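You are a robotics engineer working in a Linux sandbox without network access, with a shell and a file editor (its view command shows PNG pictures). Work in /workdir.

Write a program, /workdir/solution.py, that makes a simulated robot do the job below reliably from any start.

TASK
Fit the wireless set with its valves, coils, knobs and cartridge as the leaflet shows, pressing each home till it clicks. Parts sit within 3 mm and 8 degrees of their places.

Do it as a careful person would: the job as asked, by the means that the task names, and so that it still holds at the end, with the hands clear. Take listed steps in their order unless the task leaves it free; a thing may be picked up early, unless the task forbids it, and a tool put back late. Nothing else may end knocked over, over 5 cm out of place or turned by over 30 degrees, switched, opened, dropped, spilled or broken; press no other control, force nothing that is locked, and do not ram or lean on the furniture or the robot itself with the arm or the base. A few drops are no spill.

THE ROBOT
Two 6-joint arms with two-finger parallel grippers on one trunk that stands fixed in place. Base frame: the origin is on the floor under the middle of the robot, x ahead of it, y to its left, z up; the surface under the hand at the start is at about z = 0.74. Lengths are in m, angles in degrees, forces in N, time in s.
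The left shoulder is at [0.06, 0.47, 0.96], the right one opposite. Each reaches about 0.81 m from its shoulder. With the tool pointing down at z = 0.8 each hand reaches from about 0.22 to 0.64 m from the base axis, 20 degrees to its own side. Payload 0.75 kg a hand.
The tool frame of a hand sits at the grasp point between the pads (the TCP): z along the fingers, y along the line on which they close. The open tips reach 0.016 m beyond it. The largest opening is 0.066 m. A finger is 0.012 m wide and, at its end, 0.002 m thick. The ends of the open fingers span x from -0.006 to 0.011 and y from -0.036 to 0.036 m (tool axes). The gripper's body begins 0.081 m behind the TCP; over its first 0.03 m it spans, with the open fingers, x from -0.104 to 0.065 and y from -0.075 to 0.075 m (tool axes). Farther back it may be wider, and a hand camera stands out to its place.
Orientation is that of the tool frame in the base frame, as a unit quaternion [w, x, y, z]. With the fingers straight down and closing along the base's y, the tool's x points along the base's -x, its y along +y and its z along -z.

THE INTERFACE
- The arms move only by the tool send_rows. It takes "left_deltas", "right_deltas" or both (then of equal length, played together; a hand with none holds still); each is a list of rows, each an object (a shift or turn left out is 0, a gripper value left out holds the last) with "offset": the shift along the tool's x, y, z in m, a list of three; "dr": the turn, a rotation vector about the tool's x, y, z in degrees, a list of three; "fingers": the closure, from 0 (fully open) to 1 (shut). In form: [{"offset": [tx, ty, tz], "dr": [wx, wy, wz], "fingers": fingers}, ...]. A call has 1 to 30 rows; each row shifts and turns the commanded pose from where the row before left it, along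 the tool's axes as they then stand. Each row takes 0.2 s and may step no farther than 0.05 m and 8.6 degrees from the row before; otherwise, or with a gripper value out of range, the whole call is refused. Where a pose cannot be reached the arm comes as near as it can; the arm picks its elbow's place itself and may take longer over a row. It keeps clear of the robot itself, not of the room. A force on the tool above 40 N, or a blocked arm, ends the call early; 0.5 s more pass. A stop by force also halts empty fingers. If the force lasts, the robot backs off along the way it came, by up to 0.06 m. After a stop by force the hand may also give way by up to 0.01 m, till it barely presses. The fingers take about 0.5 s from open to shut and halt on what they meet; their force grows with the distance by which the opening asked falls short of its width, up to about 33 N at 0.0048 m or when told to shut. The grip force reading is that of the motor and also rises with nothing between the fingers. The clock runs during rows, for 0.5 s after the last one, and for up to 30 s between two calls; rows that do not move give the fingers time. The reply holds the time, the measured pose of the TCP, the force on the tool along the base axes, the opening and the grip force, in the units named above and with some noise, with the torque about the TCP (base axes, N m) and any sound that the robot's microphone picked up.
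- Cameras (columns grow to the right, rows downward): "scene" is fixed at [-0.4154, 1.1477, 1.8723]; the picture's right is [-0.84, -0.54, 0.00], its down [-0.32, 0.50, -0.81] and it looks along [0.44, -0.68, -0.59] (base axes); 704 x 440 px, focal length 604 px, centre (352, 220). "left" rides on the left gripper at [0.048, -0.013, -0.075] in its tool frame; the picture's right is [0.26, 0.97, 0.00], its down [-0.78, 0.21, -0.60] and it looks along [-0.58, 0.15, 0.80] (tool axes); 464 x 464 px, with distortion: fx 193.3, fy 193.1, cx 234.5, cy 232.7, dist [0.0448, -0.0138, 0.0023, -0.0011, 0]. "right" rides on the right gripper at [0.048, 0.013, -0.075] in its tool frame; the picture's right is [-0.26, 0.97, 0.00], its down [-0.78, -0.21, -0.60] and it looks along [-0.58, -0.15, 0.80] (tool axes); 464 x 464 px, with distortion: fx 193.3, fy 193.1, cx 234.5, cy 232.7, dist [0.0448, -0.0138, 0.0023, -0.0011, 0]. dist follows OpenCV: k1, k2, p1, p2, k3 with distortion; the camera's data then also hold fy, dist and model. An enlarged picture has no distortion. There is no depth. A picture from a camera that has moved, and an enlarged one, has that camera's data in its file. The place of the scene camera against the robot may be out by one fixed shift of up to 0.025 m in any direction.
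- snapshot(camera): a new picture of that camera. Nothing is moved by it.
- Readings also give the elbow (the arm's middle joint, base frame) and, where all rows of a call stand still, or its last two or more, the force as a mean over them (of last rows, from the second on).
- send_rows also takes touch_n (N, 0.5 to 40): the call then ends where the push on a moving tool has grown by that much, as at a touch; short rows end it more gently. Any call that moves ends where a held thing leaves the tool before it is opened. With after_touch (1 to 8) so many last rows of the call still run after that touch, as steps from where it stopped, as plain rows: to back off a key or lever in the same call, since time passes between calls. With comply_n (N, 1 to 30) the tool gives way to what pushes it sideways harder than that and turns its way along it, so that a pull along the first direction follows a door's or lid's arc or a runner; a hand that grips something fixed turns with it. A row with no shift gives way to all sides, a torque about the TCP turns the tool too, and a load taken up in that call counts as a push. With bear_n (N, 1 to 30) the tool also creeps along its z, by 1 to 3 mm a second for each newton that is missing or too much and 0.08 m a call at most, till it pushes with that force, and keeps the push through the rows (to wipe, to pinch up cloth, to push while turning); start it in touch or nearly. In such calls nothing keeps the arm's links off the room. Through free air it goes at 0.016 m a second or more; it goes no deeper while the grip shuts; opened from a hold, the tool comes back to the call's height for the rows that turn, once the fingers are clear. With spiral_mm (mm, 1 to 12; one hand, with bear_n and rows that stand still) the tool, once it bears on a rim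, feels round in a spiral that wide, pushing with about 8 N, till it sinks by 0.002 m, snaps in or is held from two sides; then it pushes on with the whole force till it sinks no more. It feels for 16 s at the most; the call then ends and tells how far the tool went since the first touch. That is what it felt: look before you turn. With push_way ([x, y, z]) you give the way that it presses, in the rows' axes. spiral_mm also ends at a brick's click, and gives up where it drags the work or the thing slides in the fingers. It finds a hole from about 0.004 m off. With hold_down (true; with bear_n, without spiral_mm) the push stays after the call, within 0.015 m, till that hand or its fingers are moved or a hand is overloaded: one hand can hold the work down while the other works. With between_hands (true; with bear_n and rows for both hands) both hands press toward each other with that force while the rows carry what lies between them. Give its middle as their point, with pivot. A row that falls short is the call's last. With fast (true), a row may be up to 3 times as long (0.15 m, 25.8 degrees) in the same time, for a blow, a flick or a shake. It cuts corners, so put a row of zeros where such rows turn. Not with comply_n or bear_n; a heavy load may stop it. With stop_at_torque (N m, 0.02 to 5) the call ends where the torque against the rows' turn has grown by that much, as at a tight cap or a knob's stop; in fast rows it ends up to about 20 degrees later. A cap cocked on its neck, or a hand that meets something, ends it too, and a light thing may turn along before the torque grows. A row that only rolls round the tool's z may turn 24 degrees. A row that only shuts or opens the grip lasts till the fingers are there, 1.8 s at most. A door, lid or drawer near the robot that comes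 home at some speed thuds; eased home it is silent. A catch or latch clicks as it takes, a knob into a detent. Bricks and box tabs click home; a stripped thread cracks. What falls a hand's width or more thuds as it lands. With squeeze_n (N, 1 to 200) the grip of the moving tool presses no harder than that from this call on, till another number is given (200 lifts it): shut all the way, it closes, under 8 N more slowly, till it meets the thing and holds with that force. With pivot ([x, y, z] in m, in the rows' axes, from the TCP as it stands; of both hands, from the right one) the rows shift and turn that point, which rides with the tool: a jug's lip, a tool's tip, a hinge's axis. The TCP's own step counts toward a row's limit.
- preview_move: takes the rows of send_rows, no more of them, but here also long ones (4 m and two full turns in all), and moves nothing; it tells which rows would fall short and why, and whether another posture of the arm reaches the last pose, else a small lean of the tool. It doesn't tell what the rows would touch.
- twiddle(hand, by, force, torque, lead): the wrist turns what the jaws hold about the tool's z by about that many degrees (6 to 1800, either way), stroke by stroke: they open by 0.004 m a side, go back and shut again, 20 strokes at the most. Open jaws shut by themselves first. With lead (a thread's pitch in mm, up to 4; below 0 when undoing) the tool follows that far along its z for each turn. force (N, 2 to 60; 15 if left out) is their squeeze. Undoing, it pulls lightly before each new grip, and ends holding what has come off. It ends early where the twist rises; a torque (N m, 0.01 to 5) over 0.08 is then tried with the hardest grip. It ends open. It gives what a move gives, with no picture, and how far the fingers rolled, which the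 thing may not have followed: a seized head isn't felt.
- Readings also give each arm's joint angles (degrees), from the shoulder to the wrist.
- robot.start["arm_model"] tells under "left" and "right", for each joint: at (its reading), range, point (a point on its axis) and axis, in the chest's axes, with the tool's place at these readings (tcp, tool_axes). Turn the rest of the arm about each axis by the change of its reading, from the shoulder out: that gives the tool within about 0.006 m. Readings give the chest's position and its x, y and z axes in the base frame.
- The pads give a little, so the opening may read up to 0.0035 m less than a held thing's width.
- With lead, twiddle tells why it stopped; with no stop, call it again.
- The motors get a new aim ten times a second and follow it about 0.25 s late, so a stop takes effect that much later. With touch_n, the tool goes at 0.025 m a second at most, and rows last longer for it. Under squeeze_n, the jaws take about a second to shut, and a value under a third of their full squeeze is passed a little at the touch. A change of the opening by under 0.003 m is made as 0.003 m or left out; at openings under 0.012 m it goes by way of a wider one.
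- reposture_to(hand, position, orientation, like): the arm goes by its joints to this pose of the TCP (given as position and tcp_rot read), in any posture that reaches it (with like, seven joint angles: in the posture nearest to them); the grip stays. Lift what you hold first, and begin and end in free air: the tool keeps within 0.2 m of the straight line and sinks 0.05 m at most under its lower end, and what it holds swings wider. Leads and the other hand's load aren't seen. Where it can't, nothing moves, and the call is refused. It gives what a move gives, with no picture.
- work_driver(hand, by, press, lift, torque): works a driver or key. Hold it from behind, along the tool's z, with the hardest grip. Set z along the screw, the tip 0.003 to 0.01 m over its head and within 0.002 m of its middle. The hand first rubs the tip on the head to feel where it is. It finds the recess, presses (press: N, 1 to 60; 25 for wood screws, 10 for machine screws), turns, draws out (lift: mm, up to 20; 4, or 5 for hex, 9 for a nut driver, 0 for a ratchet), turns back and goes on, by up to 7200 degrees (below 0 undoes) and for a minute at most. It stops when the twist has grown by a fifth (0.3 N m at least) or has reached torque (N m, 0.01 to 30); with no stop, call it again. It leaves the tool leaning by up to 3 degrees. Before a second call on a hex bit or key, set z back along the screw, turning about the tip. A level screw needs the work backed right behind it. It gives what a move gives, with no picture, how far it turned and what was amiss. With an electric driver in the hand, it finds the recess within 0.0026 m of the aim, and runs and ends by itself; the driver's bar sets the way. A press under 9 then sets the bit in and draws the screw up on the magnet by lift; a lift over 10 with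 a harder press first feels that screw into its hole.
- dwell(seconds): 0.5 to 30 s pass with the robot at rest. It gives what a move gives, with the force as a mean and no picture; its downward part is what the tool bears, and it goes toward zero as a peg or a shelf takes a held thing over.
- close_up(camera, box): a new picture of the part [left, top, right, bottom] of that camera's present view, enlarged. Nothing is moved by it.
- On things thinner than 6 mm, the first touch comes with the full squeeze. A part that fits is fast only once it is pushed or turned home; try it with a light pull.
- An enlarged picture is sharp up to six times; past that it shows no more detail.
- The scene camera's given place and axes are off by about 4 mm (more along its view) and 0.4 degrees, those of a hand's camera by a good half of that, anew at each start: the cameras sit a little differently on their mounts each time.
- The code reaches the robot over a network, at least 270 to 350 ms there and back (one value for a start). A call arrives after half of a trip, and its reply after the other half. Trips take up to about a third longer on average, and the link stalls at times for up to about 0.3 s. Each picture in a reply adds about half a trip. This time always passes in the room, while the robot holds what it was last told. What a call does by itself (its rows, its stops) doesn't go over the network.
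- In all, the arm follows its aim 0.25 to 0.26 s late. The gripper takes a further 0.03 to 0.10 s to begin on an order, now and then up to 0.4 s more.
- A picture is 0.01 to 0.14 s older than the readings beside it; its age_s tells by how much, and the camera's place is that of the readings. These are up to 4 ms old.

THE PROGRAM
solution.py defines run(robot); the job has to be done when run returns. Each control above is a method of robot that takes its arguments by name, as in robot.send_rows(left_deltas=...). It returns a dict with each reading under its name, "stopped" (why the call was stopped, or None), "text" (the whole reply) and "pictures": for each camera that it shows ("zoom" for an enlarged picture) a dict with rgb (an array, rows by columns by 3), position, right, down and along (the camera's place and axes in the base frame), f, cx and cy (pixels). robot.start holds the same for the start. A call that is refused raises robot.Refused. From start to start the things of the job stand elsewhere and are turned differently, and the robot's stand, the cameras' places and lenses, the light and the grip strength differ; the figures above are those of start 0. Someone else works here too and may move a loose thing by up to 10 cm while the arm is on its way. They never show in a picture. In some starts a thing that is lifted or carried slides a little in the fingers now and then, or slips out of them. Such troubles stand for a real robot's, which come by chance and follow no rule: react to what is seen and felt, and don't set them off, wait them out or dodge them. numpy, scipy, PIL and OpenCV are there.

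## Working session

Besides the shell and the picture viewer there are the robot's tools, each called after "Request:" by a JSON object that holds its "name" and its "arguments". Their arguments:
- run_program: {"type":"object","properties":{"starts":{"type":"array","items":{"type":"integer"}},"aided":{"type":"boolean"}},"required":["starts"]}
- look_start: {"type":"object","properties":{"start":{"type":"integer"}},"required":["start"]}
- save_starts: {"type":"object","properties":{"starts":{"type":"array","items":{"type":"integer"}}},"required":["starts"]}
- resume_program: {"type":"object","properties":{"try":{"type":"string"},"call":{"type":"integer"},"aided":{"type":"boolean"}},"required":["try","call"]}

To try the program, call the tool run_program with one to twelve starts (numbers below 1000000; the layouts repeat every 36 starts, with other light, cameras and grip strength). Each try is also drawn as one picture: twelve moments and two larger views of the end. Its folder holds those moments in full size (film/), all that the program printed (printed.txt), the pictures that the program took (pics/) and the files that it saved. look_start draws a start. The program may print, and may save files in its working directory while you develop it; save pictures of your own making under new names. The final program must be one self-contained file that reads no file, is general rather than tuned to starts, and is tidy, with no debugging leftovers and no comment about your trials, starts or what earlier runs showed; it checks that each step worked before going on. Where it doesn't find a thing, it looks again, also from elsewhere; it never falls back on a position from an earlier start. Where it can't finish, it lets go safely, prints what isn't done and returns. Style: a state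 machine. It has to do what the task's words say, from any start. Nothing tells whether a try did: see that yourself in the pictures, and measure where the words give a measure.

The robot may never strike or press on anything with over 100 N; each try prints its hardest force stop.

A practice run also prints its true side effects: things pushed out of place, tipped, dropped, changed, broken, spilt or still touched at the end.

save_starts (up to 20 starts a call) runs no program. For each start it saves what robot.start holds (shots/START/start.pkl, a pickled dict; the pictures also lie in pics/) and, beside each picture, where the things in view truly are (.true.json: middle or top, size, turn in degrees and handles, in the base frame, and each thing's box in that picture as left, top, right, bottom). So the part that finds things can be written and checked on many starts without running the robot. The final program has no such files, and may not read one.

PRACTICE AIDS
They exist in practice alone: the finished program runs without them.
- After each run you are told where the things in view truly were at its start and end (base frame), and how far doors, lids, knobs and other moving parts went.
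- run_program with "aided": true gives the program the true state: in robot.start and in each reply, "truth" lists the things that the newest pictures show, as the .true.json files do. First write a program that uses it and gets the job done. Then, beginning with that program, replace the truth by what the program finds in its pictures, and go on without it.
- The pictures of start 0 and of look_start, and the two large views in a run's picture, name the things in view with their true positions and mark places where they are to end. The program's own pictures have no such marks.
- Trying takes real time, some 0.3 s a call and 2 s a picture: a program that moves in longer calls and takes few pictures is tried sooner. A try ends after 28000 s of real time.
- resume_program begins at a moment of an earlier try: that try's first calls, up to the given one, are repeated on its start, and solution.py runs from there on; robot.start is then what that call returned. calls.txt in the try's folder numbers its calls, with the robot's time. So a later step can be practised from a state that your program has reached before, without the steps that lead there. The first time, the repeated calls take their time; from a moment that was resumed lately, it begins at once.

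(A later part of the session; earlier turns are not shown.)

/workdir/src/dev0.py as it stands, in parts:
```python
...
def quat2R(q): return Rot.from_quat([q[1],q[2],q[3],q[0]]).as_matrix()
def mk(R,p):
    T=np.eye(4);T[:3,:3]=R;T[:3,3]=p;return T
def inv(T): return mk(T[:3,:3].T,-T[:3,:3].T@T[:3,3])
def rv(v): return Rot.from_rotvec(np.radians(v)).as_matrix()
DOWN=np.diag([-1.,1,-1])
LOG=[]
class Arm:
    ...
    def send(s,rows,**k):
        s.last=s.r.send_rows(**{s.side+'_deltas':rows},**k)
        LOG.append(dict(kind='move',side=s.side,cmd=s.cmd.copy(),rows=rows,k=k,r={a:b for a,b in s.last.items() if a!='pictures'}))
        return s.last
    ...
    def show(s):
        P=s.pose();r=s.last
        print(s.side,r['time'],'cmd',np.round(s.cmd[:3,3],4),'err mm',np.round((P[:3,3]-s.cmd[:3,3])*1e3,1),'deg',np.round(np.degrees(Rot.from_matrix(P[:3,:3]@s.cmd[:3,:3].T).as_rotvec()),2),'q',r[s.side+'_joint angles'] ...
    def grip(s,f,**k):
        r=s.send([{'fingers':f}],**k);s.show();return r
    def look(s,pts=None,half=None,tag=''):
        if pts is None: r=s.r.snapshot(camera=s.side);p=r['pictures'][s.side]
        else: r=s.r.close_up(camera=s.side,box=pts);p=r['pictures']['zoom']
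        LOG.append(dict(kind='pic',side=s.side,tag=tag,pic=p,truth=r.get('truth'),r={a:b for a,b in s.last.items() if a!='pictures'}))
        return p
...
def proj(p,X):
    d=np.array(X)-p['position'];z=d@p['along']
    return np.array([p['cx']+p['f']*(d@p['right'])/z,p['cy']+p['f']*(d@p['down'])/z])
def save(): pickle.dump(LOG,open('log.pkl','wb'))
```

View /workdir/v/m.png

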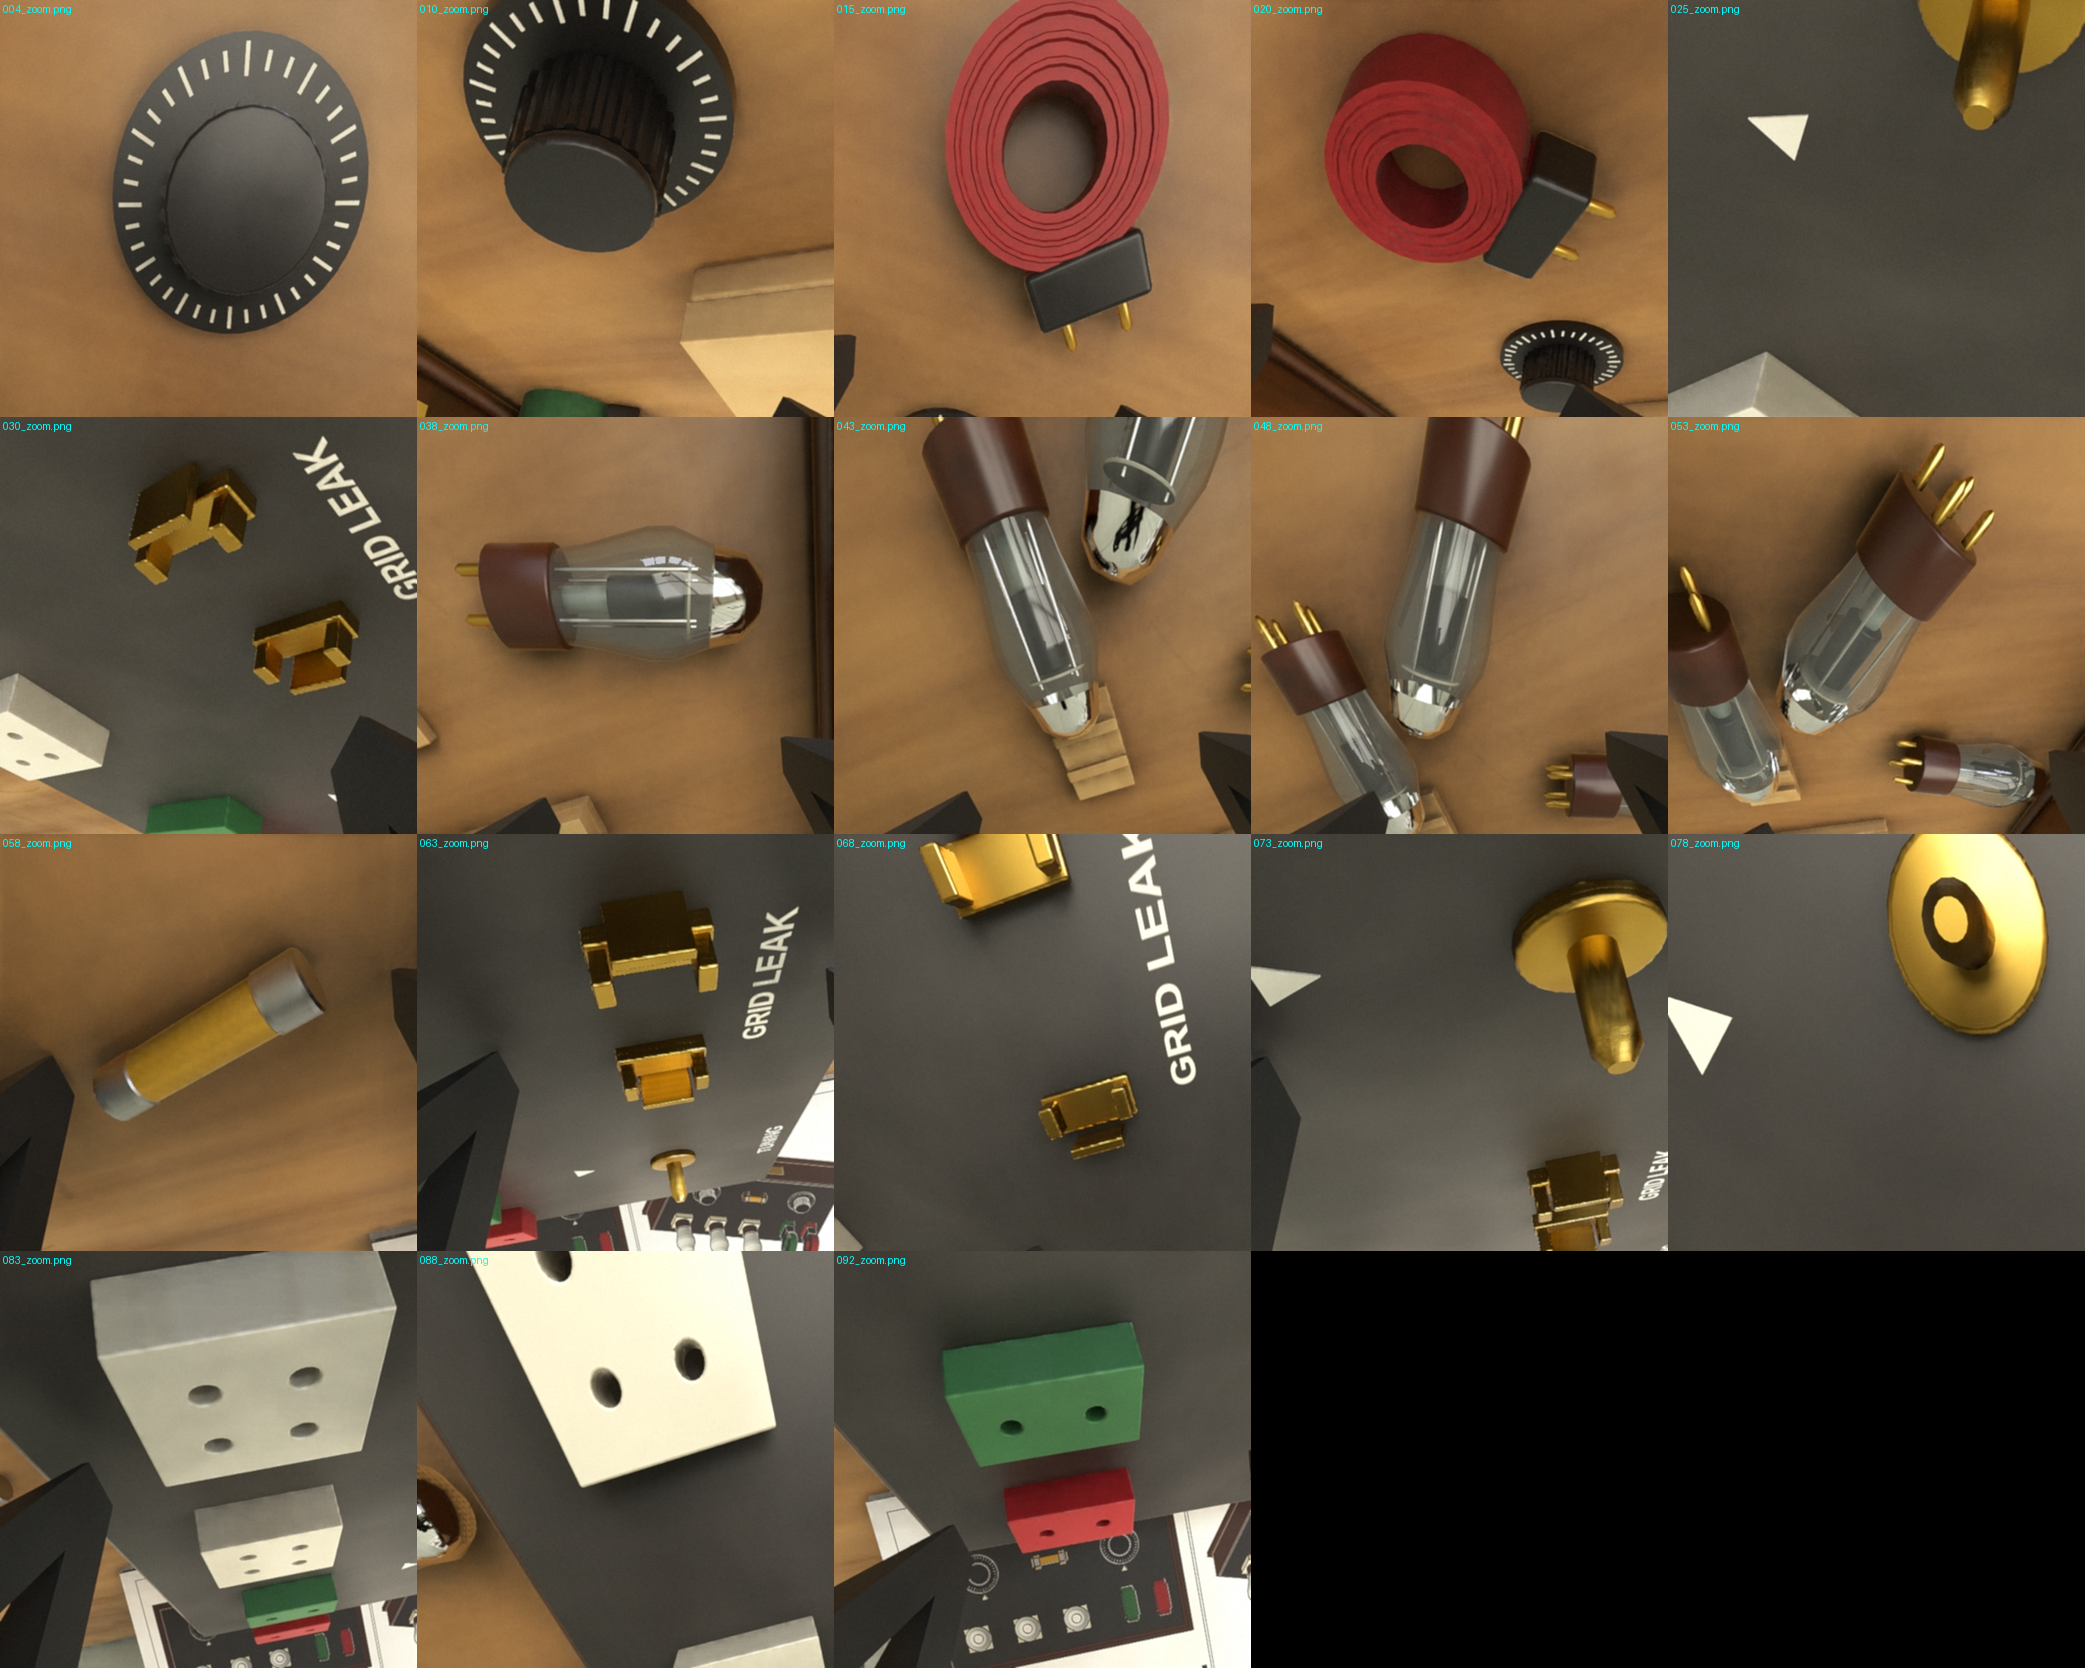

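```bash
cd /workdir
cat > src/kin.py <<'EOF'
import numpy as np
from scipy.spatial.transform import Rotation
def rot(axis, a):
    a=np.asarray(a,float); c,s=np.cos(a),np.sin(a); R=np.zeros(a.shape+(3,3)); i,j=(axis+1)%3,(axis+2)%3
    R[...,axis,axis]=1;R[...,i,i]=c;R[...,j,j]=c;R[...,i,j]=-s;R[...,j,i]=s
    return R
UPPER=np.array([0.05955,0,0.3]);FORE=0.3;HAND=0.1997
L2T=np.array([[0,0,1.],[0,1,0],[-1,0,0]])
SH={'left':np.array([.06,.47,.96]),'right':np.array([.06,-.47,.96])}
SG={'left':np.array([-1,1,1,-1,1,-1.]),'right':np.ones(6)}
def q6(side,r): return np.radians(np.delete(np.array(r[side+'_joint angles']),2))*SG[side]
def fk(side,q,full=False):
    R0=rot(2,q[...,0]);R1=R0@rot(1,q[...,1]);e=SH[side]+R1@UPPER
    R2=R1@rot(1,q[...,2]-np.pi/2);w=e+R2[...,:,0]*FORE
    R3=R2@rot(0,q[...,3]);R4=R3@rot(1,q[...,4]);R5=R4@rot(0,q[...,5])
    T=np.zeros(q.shape[:-1]+(4,4));T[...,:3,:3]=R5@L2T;T[...,:3,3]=w+R5[...,:,0]*HAND;T[...,3,3]=1
    if full: return T,e,w,(R0,R1,R2,R3,R4,R5)
    return T
def ik(side,T):
    w=T[...,:3,3]-T[...,:3,2]*HAND-SH[side];L=np.linalg.norm(UPPER);o=np.arctan2(UPPER[0],UPPER[2])
    q0=np.arctan2(w[...,1],w[...,0]);r=np.hypot(w[...,0],w[...,1]);d=np.hypot(r,w[...,2])
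    with np.errstate(invalid='ignore'):
        bend=np.arccos((d*d-L*L-FORE**2)/(2*L*FORE))
    q1=np.arctan2(r,w[...,2])-np.arctan2(FORE*np.sin(bend),L+FORE*np.cos(bend))-o;q2=bend+o
    M=np.swapaxes(rot(2,q0)@rot(1,q1+q2-np.pi/2),-1,-2)@T[...,:3,:3]@L2T.T
    q4=np.arccos(np.clip(M[...,0,0],-1,1));q3=np.arctan2(M[...,1,0],-M[...,2,0]);q5=np.arctan2(M[...,0,1],M[...,0,2])
    return np.stack([q0,q1,q2,q3,q4,q5],-1)
EOF
cat > t.py <<'EOF'
import sys; sys.path.insert(0,'src')
from kin import *; from dev0 import *
np.set_printoptions(precision=3,suppress=True,linewidth=160)
E=[]
for run in('004','005'):
  for e in pickle.load(open(f'runs/{run}_start2/log.pkl','rb')):
    if e['kind']!='move':continue
    s=e['side'];r=e['r'];q=q6(s,r);T=fk(s,q);P=mk(quat2R(r[s+'_tcp_rot']),r[s+'_position'])
    E.append(np.r_[(T[:3,3]-P[:3,3])*1e3,np.degrees(Rot.from_matrix(T[:3,:3].T@P[:3,:3]).as_rotvec()),np.degrees(ik(s,P)-q)])
E=np.array(E);print(E.mean(0),E.std(0),np.abs(E).max(0))
# camera in tool frame
for i in range(0,36,5):
    s=pickle.load(open(f'shots/{i}/start.pkl','rb'))
    for side in('left','right'):
        p=s['pictures'][side];P=mk(quat2R(s[side+'_tcp_rot']),s[side+'_position'])
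        C=inv(P)@mk(np.array([p['right'],p['down'],p['along']]).T,p['position'])
        print(i,side,C[:3,3]*1e3,C[:3,:3].T.ravel(),p['f'],p['fy'],p['cx'],p['cy'],p['dist'],np.round(s[side+'_position'],2))
EOF
python3 t.py
cat > ortho.py <<'EOF'
import numpy as np, json, cv2
def load(base):
    p=json.load(open(base+'.json')); p['rgb']=cv2.imread(base+'.png')[...,::-1].copy()
    for k in('position','right','down','along'):p[k]=np.array(p[k])
    return p
def ortho(p,T,x0,x1,y0,y1,res,z):
    X,Y=np.meshgrid(np.arange(x0,x1,res),np.arange(y1,y0,-res));P=np.stack([X,Y,0*X+z],-1)@T[:3,:3].T+T[:3,3]-p['position']
    d=P@p['along'];u=p['cx']-.5+p['f']*(P@p['right'])/d;v=p['cy']-.5+p['f']*(P@p['down'])/d
    return cv2.remap(p['rgb'],u.astype('f4'),v.astype('f4'),cv2.INTER_CUBIC)
EOF
python3 - <<'EOF'
import sys; sys.path.insert(0,'src')
from dev0 import *; from ortho import *
p=load('runs/003_start2/pics/006_zoom')
T=mk(rv([0,0,177]),[.49,-.154,.74])
im=ortho(p,T,-.22,.22,-.13,.13,.00025,.062).copy()
for x in np.arange(-.2,.21,.02):
    u=int((x+.22)/.00025);cv2.line(im,(u,0),(u,2000),(0,255,255),1);cv2.putText(im,'%d'%round(x*1e3),(u+2,14),0,.5,(255,255,255))
for y in np.arange(-.12,.121,.02):
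    u=int((.13-y)/.00025);cv2.line(im,(0,u),(2000,u),(0,255,255),1);cv2.putText(im,'%d'%round(y*1e3),(2,u-2),0,.5,(255,255,255))
cv2.imwrite('v/m.png',im[...,::-1])
EOF
```

```text
[-0.057 -0.032  0.028  0.    -0.049 -0.013  0.006 -0.016  0.031 -0.019 -0.061  0.012] [0.24  0.24  0.284 0.063 0.064 0.072 0.039 0.064 0.111 0.259 0.088 0.267] [0.805 0.585 0.68  0.134 0.198 0.171 0.125 0.364 0.772 3.    0.464 2.965]
0 left [ 46.889 -12.995 -74.323] [ 0.257  0.966  0.002 -0.774  0.207 -0.598 -0.578  0.152  0.802] 193.3 193.1 234.5 232.7 [ 0.045 -0.014  0.002 -0.001  0.   ] [0.34 0.09 0.98]
0 right [ 47.401  12.58  -75.294] [-0.255  0.967 -0.002 -0.775 -0.206 -0.597 -0.578 -0.151  0.802] 193.3 193.1 234.5 232.7 [ 0.045 -0.014  0.002 -0.001  0.   ] [ 0.27 -0.12  1.06]
5 left [ 48.34  -11.601 -73.873] [ 0.256  0.967 -0.001 -0.776  0.205 -0.596 -0.576  0.153  0.803] 193.3 193.1 234.5 232.7 [ 0.045 -0.014  0.002 -0.001  0.   ] [0.34 0.08 0.98]
5 right [ 47.801  13.036 -75.071] [-0.257  0.966  0.    -0.776 -0.206 -0.597 -0.576 -0.154  0.803] 193.3 193.1 234.5 232.7 [ 0.045 -0.014  0.002 -0.001  0.   ] [ 0.34 -0.24  1.09]
10 left [ 48.203 -13.508 -73.808] [ 0.256  0.967  0.001 -0.776  0.206 -0.596 -0.577  0.152  0.803] 193.3 193.1 234.5 232.7 [ 0.045 -0.014  0.002 -0.001  0.   ] [0.35 0.03 1.01]
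10 right [ 47.879  12.292 -74.944] [-0.255  0.967 -0.001 -0.776 -0.206 -0.596 -0.576 -0.151  0.803] 193.3 193.1 234.5 232.7 [ 0.045 -0.014  0.002 -0.001  0.   ] [ 0.33 -0.36  1.03]
15 left [ 48.613 -12.15  -74.059] [ 0.255  0.967  0.    -0.777  0.205 -0.595 -0.576  0.152  0.803] 193.3 193.1 234.5 232.7 [ 0.045 -0.014  0.002 -0.001  0.   ] [0.34 0.11 1.03]
15 right [ 47.831  12.989 -75.112] [-0.257  0.966  0.001 -0.776 -0.206 -0.596 -0.576 -0.154  0.803] 193.3 193.1 234.5 232.7 [ 0.045 -0.014  0.002 -0.001  0.   ] [ 0.4  -0.24  1.02]
20 left [ 46.858 -13.143 -74.155] [ 0.258  0.966  0.    -0.774  0.207 -0.598 -0.578  0.154  0.802] 193.3 193.1 234.5 232.7 [ 0.045 -0.014  0.002 -0.001  0.   ] [0.35 0.02 0.97]
20 right [ 47.428  12.592 -74.861] [-0.256  0.967 -0.003 -0.774 -0.207 -0.598 -0.579 -0.151  0.801] 193.3 193.1 234.5 232.7 [ 0.045 -0.014  0.002 -0.001  0.   ] [ 0.36 -0.34  1.08]
25 left [ 48.113 -11.759 -73.801] [ 0.257  0.966  0.002 -0.776  0.208 -0.596 -0.577  0.152  0.803] 193.3 193.1 234.5 232.7 [ 0.045 -0.014  0.002 -0.001  0.   ] [0.35 0.03 1.  ]
25 right [ 48.054  12.999 -74.8  ] [-0.255  0.967 -0.001 -0.774 -0.205 -0.598 -0.579 -0.152  0.801] 193.3 193.1 234.5 232.7 [ 0.045 -0.014  0.002 -0.001  0.   ] [ 0.42 -0.42  1.1 ]
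30 left [ 47.859 -11.708 -73.583] [ 0.256  0.967  0.003 -0.774  0.207 -0.599 -0.579  0.151  0.801] 193.3 193.1 234.5 232.7 [ 0.045 -0.014  0.002 -0.001  0.   ] [0.35 0.05 1.03]
30 right [ 48.079  12.641 -75.024] [-0.257  0.967 -0.001 -0.774 -0.206 -0.599 -0.579 -0.153  0.801] 193.3 193.1 234.5 232.7 [ 0.045 -0.014  0.002 -0.001  0.   ] [ 0.33 -0.25  1.09]
35 left [ 46.939 -11.847 -73.808] [ 0.257  0.966 -0.001 -0.776  0.205 -0.597 -0.576  0.155  0.802] 193.3 193.1 234.5 232.7 [ 0.045 -0.014  0.002 -0.001  0.   ] [ 0.29 -0.01  0.97]
35 right [ 47.378  13.041 -74.985] [-0.255  0.967 -0.001 -0.775 -0.205 -0.597 -0.578 -0.152  0.802] 193.3 193.1 234.5 232.7 [ 0.045 -0.014  0.002 -0.001  0.   ] [ 0.33 -0.33  1.02]
```

View /workdir/v/m.png

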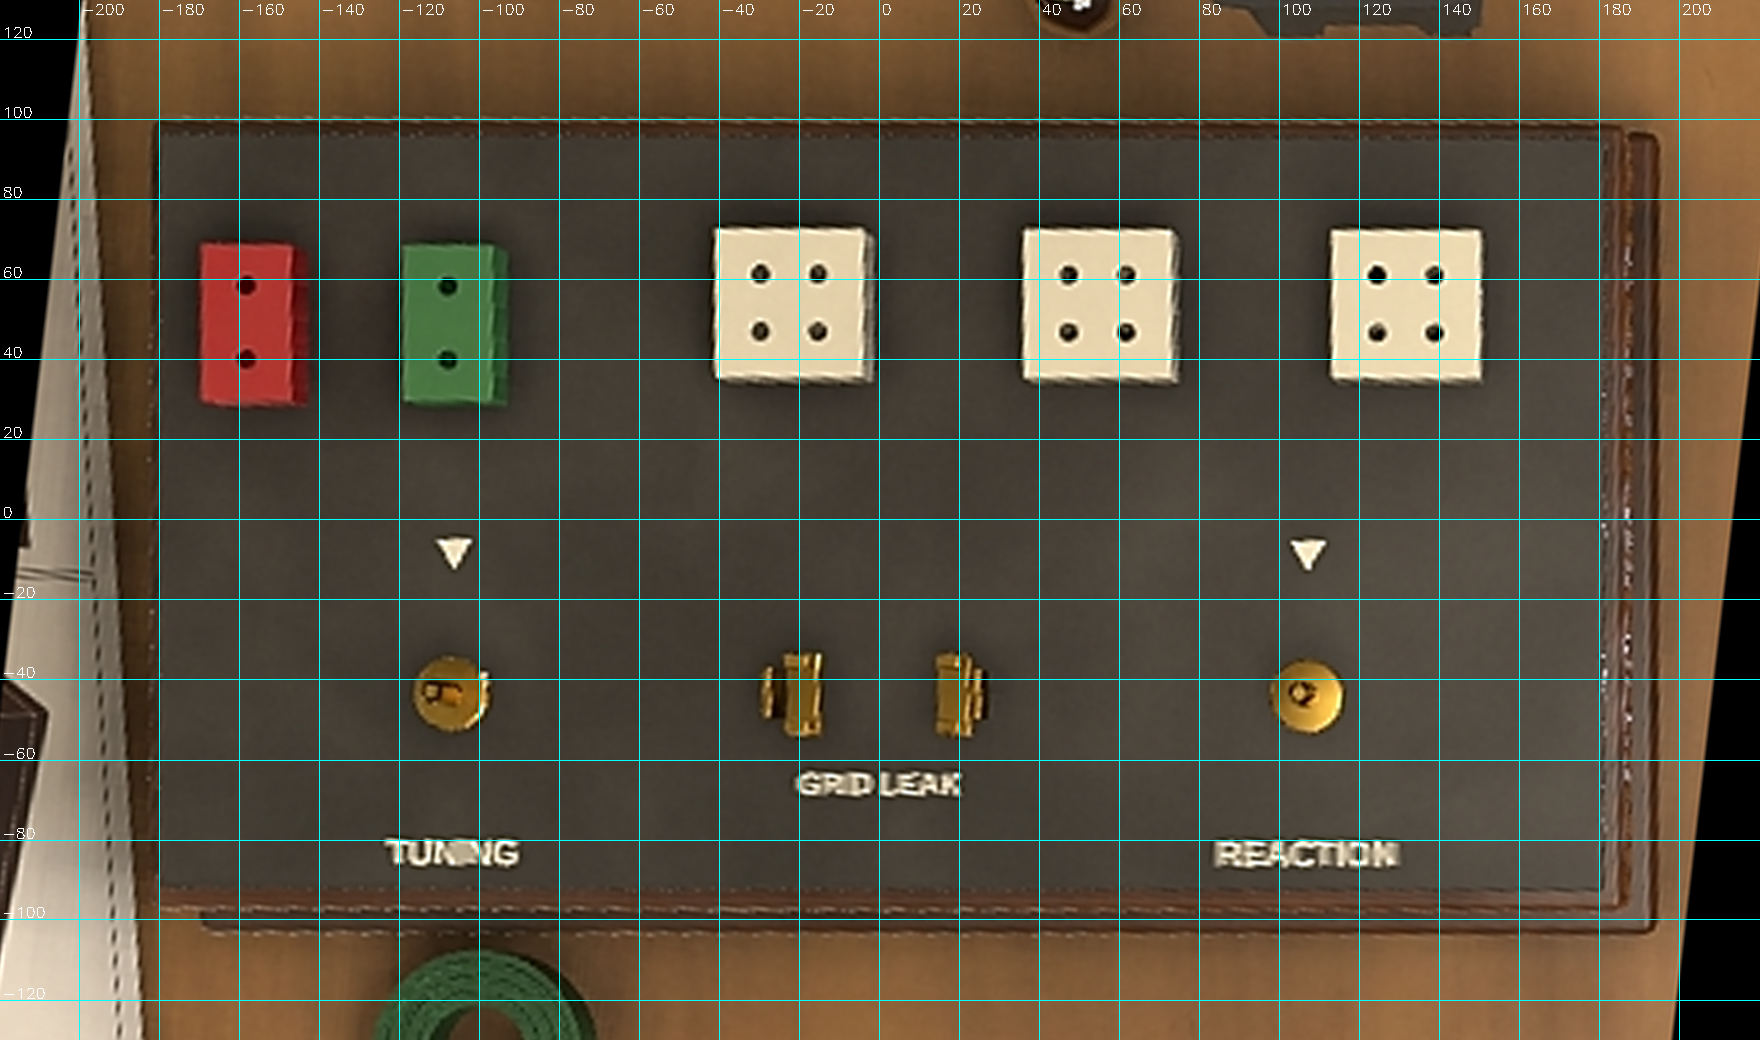

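```bash
cd /workdir; cat > src/dev1.py <<'EOF'
def jgo(A,q,quiet=True,**k):
    q0=ik(A.side,A.cmd);n=1
    while True:
        Ts=fk(A.side,q0+np.linspace(0,1,n+1)[:,None]*(q-q0));Ts[0]=A.cmd
        D=[inv(a)@b for a,b in zip(Ts[:-1],Ts[1:])]
        rows=[{'offset':d[:3,3].tolist(),'dr':np.degrees(Rot.from_matrix(d[:3,:3]).as_rotvec()).tolist()} for d in D]
        if max(np.linalg.norm(r['offset']) for r in rows)<.035 and max(np.linalg.norm(r['dr']) for r in rows)<8 and np.abs(q-q0).max()/n<.15:break
        n+=1
    A.cmd=Ts[-1]
    for i in range(0,n,30):
        r=A.send(rows[i:i+30],**k)
        if r['stopped'] or 'out of reach' in r['text']: print(r['text']);raise RuntimeError('short')
    if not quiet:A.show()
def tgo(A,T,**k):
    q=ik(A.side,T);print(np.degrees(q).round())
    assert np.isfinite(q).all();jgo(A,q,**k)
def scene(robot,A,X,size,tag):
    p=robot.start['pictures']['scene'];u=proj(p,X);h=p['f']*size/2/((np.array(X)-p['position'])@p['along'])
    z=robot.close_up(camera='scene',box=[int(u[0]-h*1.6),int(u[1]-h),int(u[0]+h*1.6),int(u[1]+h)])['pictures']['zoom']
    LOG.append(dict(kind='pic',side='scene',tag=tag,pic=z,r={a:b for a,b in A.last.items() if a!='pictures'}))
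EOF
cat > src/e3.py <<'EOF'
def run(robot):
    L=Arm(robot,'left');R=Arm(robot,'right')
    jgo(R,np.radians([-10,-10,0+90,0,95,0]))
    for roll,f in((0,0),(-90,0),(90,0),(0,.45),(0,1),(-90,1)):
        T=mk(rv([0,0,-90])@rv([0,-90,0])@DOWN@rv([0,0,roll]),[.33,-.08,1.12])
        tgo(L,T);L.grip(f)
        scene(robot,L,[.33,.02,1.12],.25,(roll,f))
        if f<1 or roll: scene(robot,L,[.33,-.045,1.12],.11,(roll,f))
        if roll==0: L.look([0,0,464,464],tag=('own',f))
    save()
EOF
cat src/kin.py src/dev0.py src/dev1.py src/e3.py > solution.py
```

```text
(no output)
```

Request:
{"name": "run_program", "arguments": {"starts": [2]}}

```text
start 2: the program ran to its end; ended at 44 s after 28 calls; force stops 0; side effects: none; picture: runs/006_start2/film.png
truly, at the start (base frame, m): wireless set middle [0.49, -0.154, 0.782], turned 177.0 degrees; radio valve middle [0.367, -0.448, 0.758], turned 111.0 degrees; radio valve middle [0.331, -0.389, 0.758], turned 71.0 degrees; radio valve middle [0.432, -0.327, 0.758], turned -180.0 degrees; red coil middle [0.347, 0.101, 0.749], turned -141.0 degrees; green coil middle [0.616, -0.011, 0.749], turned -110.0 degrees; tuning knob middle [0.31, 0.24, 0.751], turned -35.0 degrees; tuning knob middle [0.451, 0.088, 0.751], turned -104.0 degrees; yellow cartridge middle [0.57, -0.333, 0.746], turned 108.0 degrees; coil block middle [0.545, 0.164, 0.752], turned -90.0 degrees; cartridge rest middle [0.431, -0.446, 0.746], turned -90.0 degrees
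truly, at the end (base frame, m): wireless set middle [0.49, -0.154, 0.782], turned 177.0 degrees; radio valve middle [0.367, -0.448, 0.758], turned 111.0 degrees; radio valve middle [0.331, -0.389, 0.758], turned 71.0 degrees; radio valve middle [0.432, -0.327, 0.758], turned -180.0 degrees; red coil middle [0.347, 0.101, 0.749], turned -141.0 degrees; green coil middle [0.616, -0.011, 0.749], turned -110.0 degrees; tuning knob middle [0.31, 0.24, 0.751], turned -35.0 degrees; tuning knob middle [0.451, 0.088, 0.751], turned -104.0 degrees; yellow cartridge middle [0.57, -0.333, 0.746], turned 108.0 degrees; cartridge rest middle [0.431, -0.446, 0.746], turned -90.0 degrees; valve block middle [0.54, -0.481, 0.752], turned -90.0 degrees
[ -52.   20.   89. -114.   42.  120.]
left 9.7 cmd [ 0.33 -0.08  1.12] err mm [-2.4 -3.2 -7.3] deg [ 0.63  0.52 -0.4 ] q [52.8, 20.9, 0.0, 89.3, 113.3, 41.7, -120.0] F [6.6, -7.6, -0.6] w 0.0661
[ -52.   20.   89. -114.   42.   30.]
left 15.5 cmd [ 0.33 -0.08  1.12] err mm [-0.9 -1.9 -7.2] deg [ 0.65 -0.16 -0.  ] q [52.6, 20.8, 0.0, 89.6, 113.7, 41.6, -31.1] F [3.8, -6.2, -0.8] w 0.0661
[ -52.   20.   89. -114.   42. -150.]
left 23.1 cmd [ 0.33 -0.08  1.12] err mm [-0.9 -1.3 -6.8] deg [ 0.65  0.24 -0.08] q [52.6, 20.7, 0.0, 89.7, 113.6, 41.6, 149.4] F [0.3, -2.5, -2.0] w 0.0661
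[ -52.   20.   89. -114.   42.  120.]
left 34.0 cmd [ 0.33 -0.08  1.12] err mm [-0.5 -0.8 -5.3] deg [ 0.46  0.46 -0.  ] q [52.5, 20.5, 0.0, 89.7, 113.6, 41.6, -120.3] F [2.3, -4.5, -1.5] w 0.036
[ -52.   20.   89. -114.   42.  120.]
left 37.9 cmd [ 0.33 -0.08  1.12] err mm [-0.5 -0.6 -5. ] deg [ 0.52  0.4  -0.06] q [52.5, 20.5, 0.0, 89.7, 113.5, 41.6, -120.3] F [-0.1, -1.3, -1.4] w 0.0
[ -52.   20.   89. -114.   42.   30.]
left 43.2 cmd [ 0.33 -0.08  1.12] err mm [-0.7 -0.4 -4.2] deg [ 0.32  0.   -0.  ] q [52.5, 20.4, 0.0, 89.7, 113.7, 41.7, -30.7] F [-0.3, 0.0, -2.1] w 0.0
```

```bash
cd /workdir; cat > t.py <<'EOF'
import sys; sys.path.insert(0,'src')
from dev0 import *; from ortho import *
L=[e for e in pickle.load(open('runs/006_start2/log.pkl','rb')) if e['kind']=='pic']
out=[]
for e in L:
    if e['side']!='scene' or e['pic']['f']>2000: continue
    if e['tag'] in((90,0),(-90,1)):continue
    r=e['r'];P=mk(quat2R(r['left_tcp_rot']),r['left_position'])
    # plane axes: picture x = tool z, picture y = lateral
    lat=P[:3,1] if e['tag'][0]==0 else P[:3,0]
    T=mk(np.array([P[:3,2],lat,np.cross(P[:3,2],lat)]).T,P[:3,3])
    res=.0003
    im=ortho(e['pic'],T,-.26,.04,-.13,.11,res,0).copy()
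    im=(255*(im/255.)**.6).astype('u1')
    for x in np.arange(-.26,.041,.02):
        u=int((x+.26)/res);cv2.line(im,(u,0),(u,2000),(0,255,255),1);cv2.putText(im,'%d'%round(x*1e3),(u+2,14),0,.5,(0,0,255),2)
    for y in np.arange(-.12,.121,.02):
        u=int((.11-y)/res);cv2.line(im,(0,u),(2000,u),(0,255,255),1);cv2.putText(im,'%d'%round(y*1e3),(2,u-2),0,.5,(0,0,255),2)
    out.append(im);print(e['tag'])
cv2.imwrite('v/m.png',np.vstack([np.hstack(out[:2]),np.hstack(out[2:4])])[...,::-1])
EOF
python3 t.py
```

```text
(0, 0)
(-90, 0)
(0, 0.45)
(0, 1)
```

View /workdir/v/m.png

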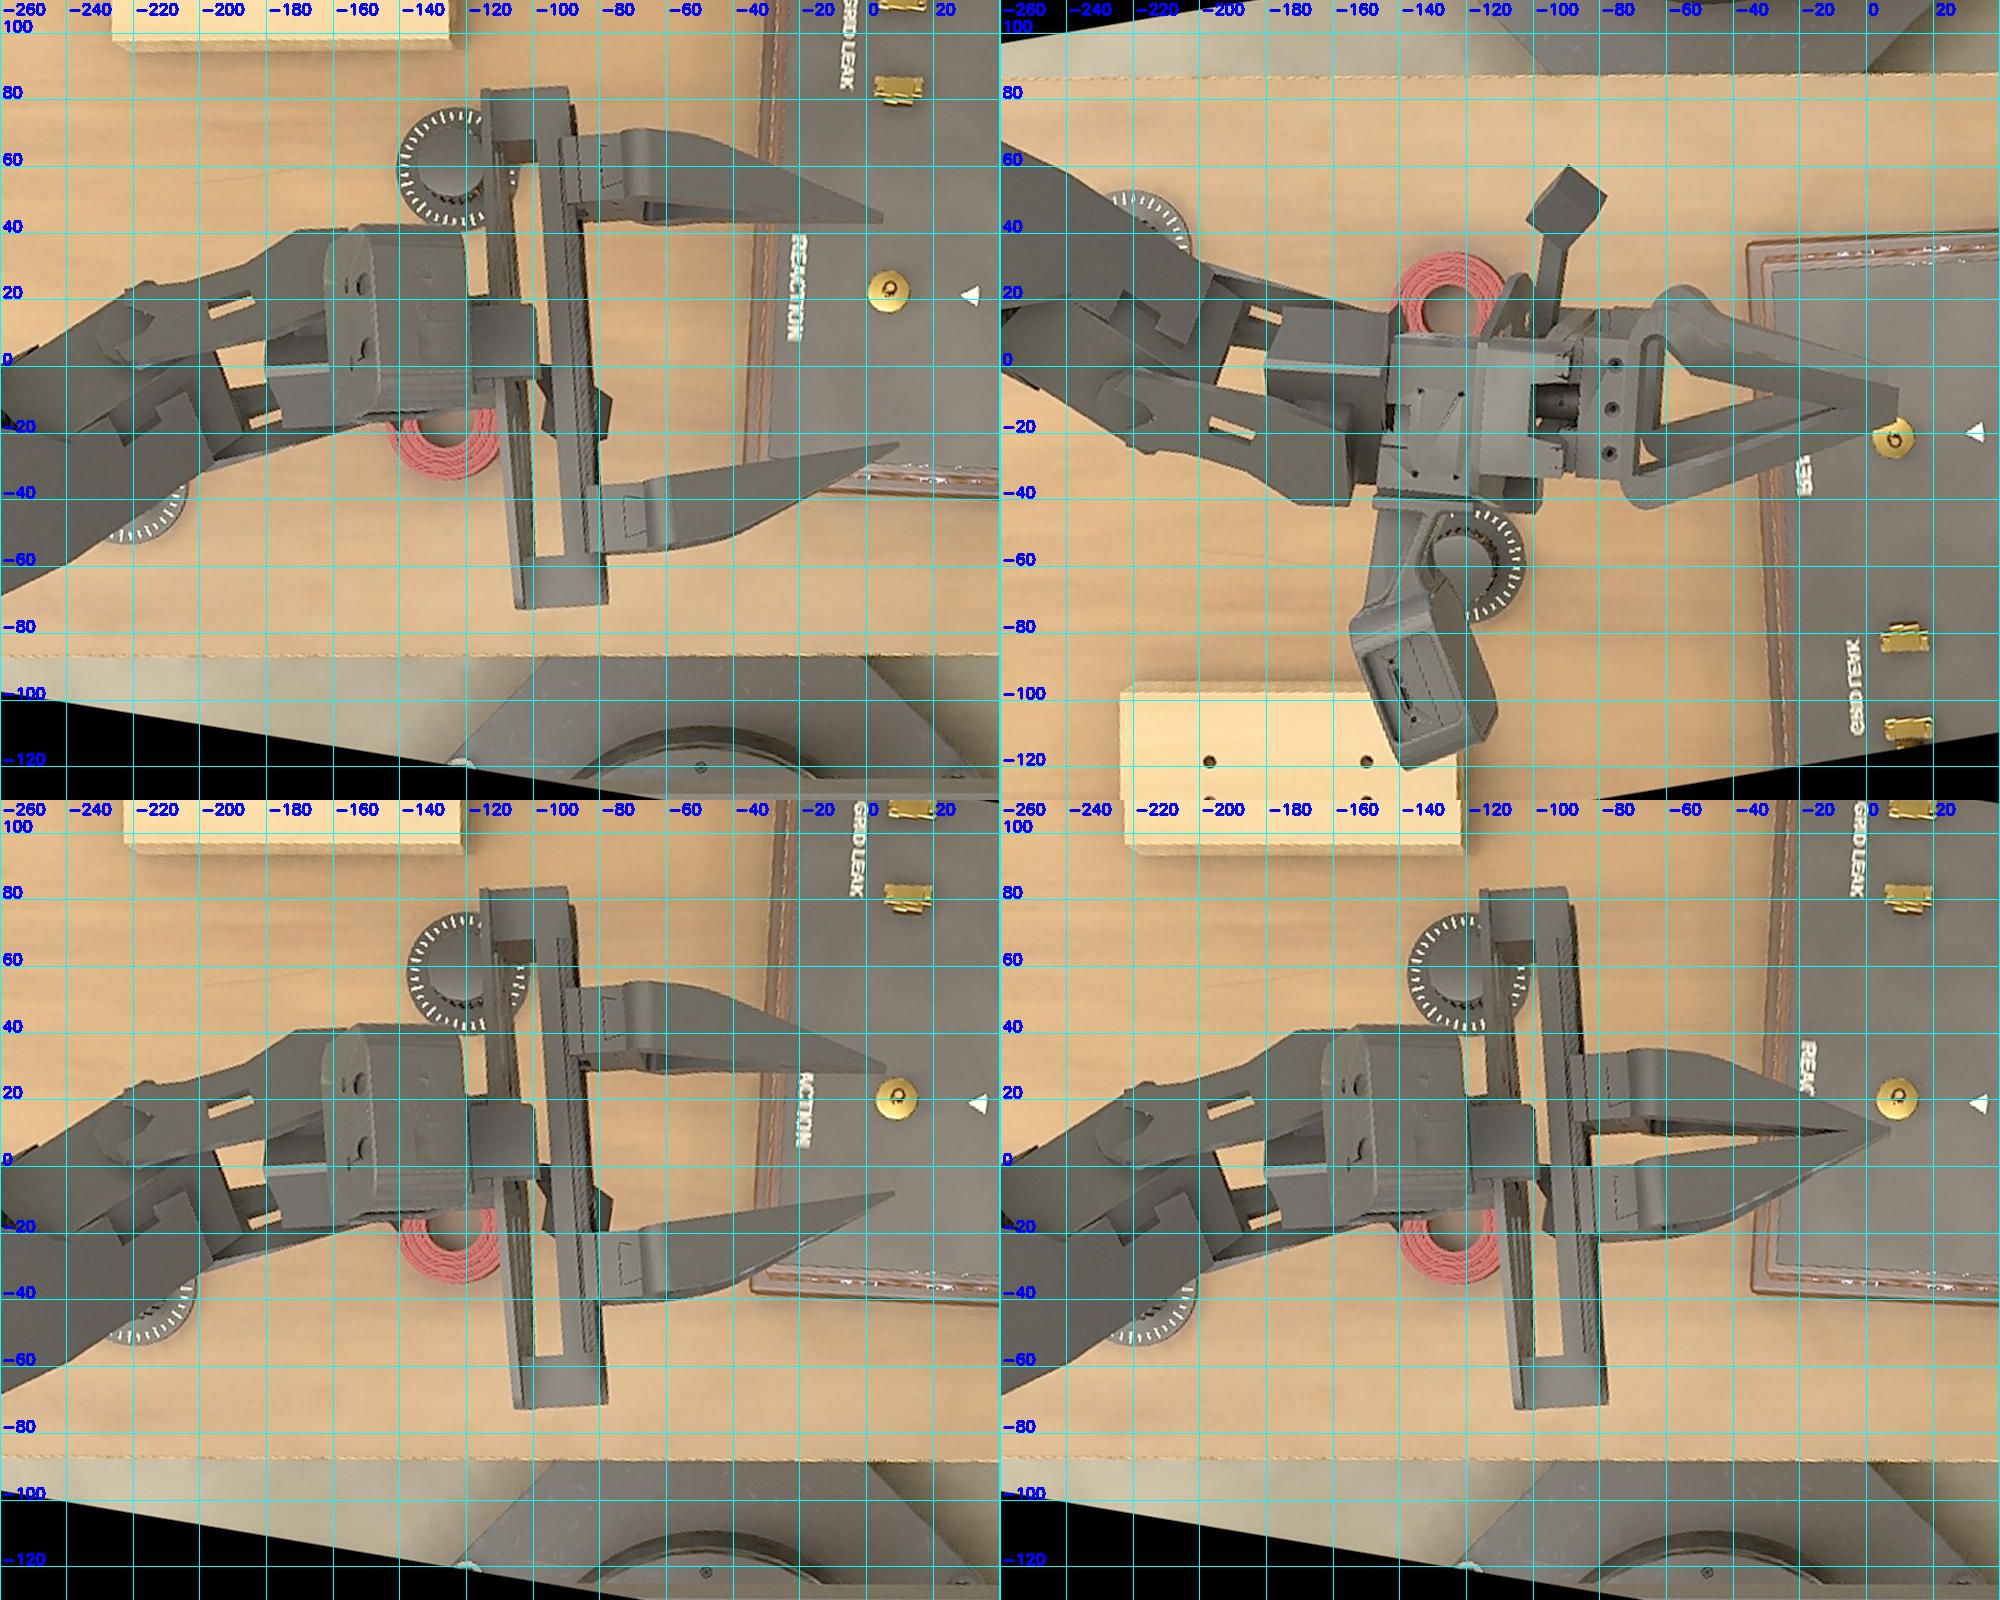

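```bash
cd /workdir
cat > t.py <<'EOF'
import sys; sys.path.insert(0,'src')
from dev0 import *; from ortho import *
out=[]
def line(im,p,a,b,c):
    u=proj(p,a)*1.4;v=proj(p,b)*1.4;cv2.line(im,tuple(u.astype(int)),tuple(v.astype(int)),c,1)
for s in(13,1,4,20):
    p=load(f'shots/{s}/pics/000_scene');im=cv2.resize(p['rgb'],None,fx=1.4,fy=1.4,interpolation=cv2.INTER_CUBIC)
    im=(255*(im/255.)**.7).astype('u1')
    C=[[.17,.6,.833],[.17,-.6,.833],[-.25,-.6,.833],[-.25,.6,.833]]
    for i in range(4):line(im,p,C[i],C[(i+1)%4],(0,255,255))
    for x in(.2,.3,.9): line(im,p,[x,.6,.74],[x,-.8,.74],(0,0,255))
    for y in(.5,-.7): line(im,p,[.2,y,.74],[.9,y,.74],(0,0,255))
    for c in('scene','left','right'):
      for t in json.load(open(f'shots/{s}/pics/000_{c}.true.json'))['things']:
        if t['name']=='leaflet':
            T=mk(rv([0,0,t['yaw']]),t['centre'])
            C=[(T@np.array([a,b,z,1]))[:3] for a,b,z in((-.21,-.096,-.133),(.21,-.096,-.133),(.21,.03,.133),(-.21,.03,.133),(-.21,-.096,-.133),(-.21,.096,-.133))]
            for i in range(5):line(im,p,C[i],C[i+1],(255,0,0))
    out.append(im)
cv2.imwrite('v/m.png',np.vstack([np.hstack(out[:2]),np.hstack(out[2:4])])[...,::-1])
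EOF
python3 t.py
```

```text
(no output)
```

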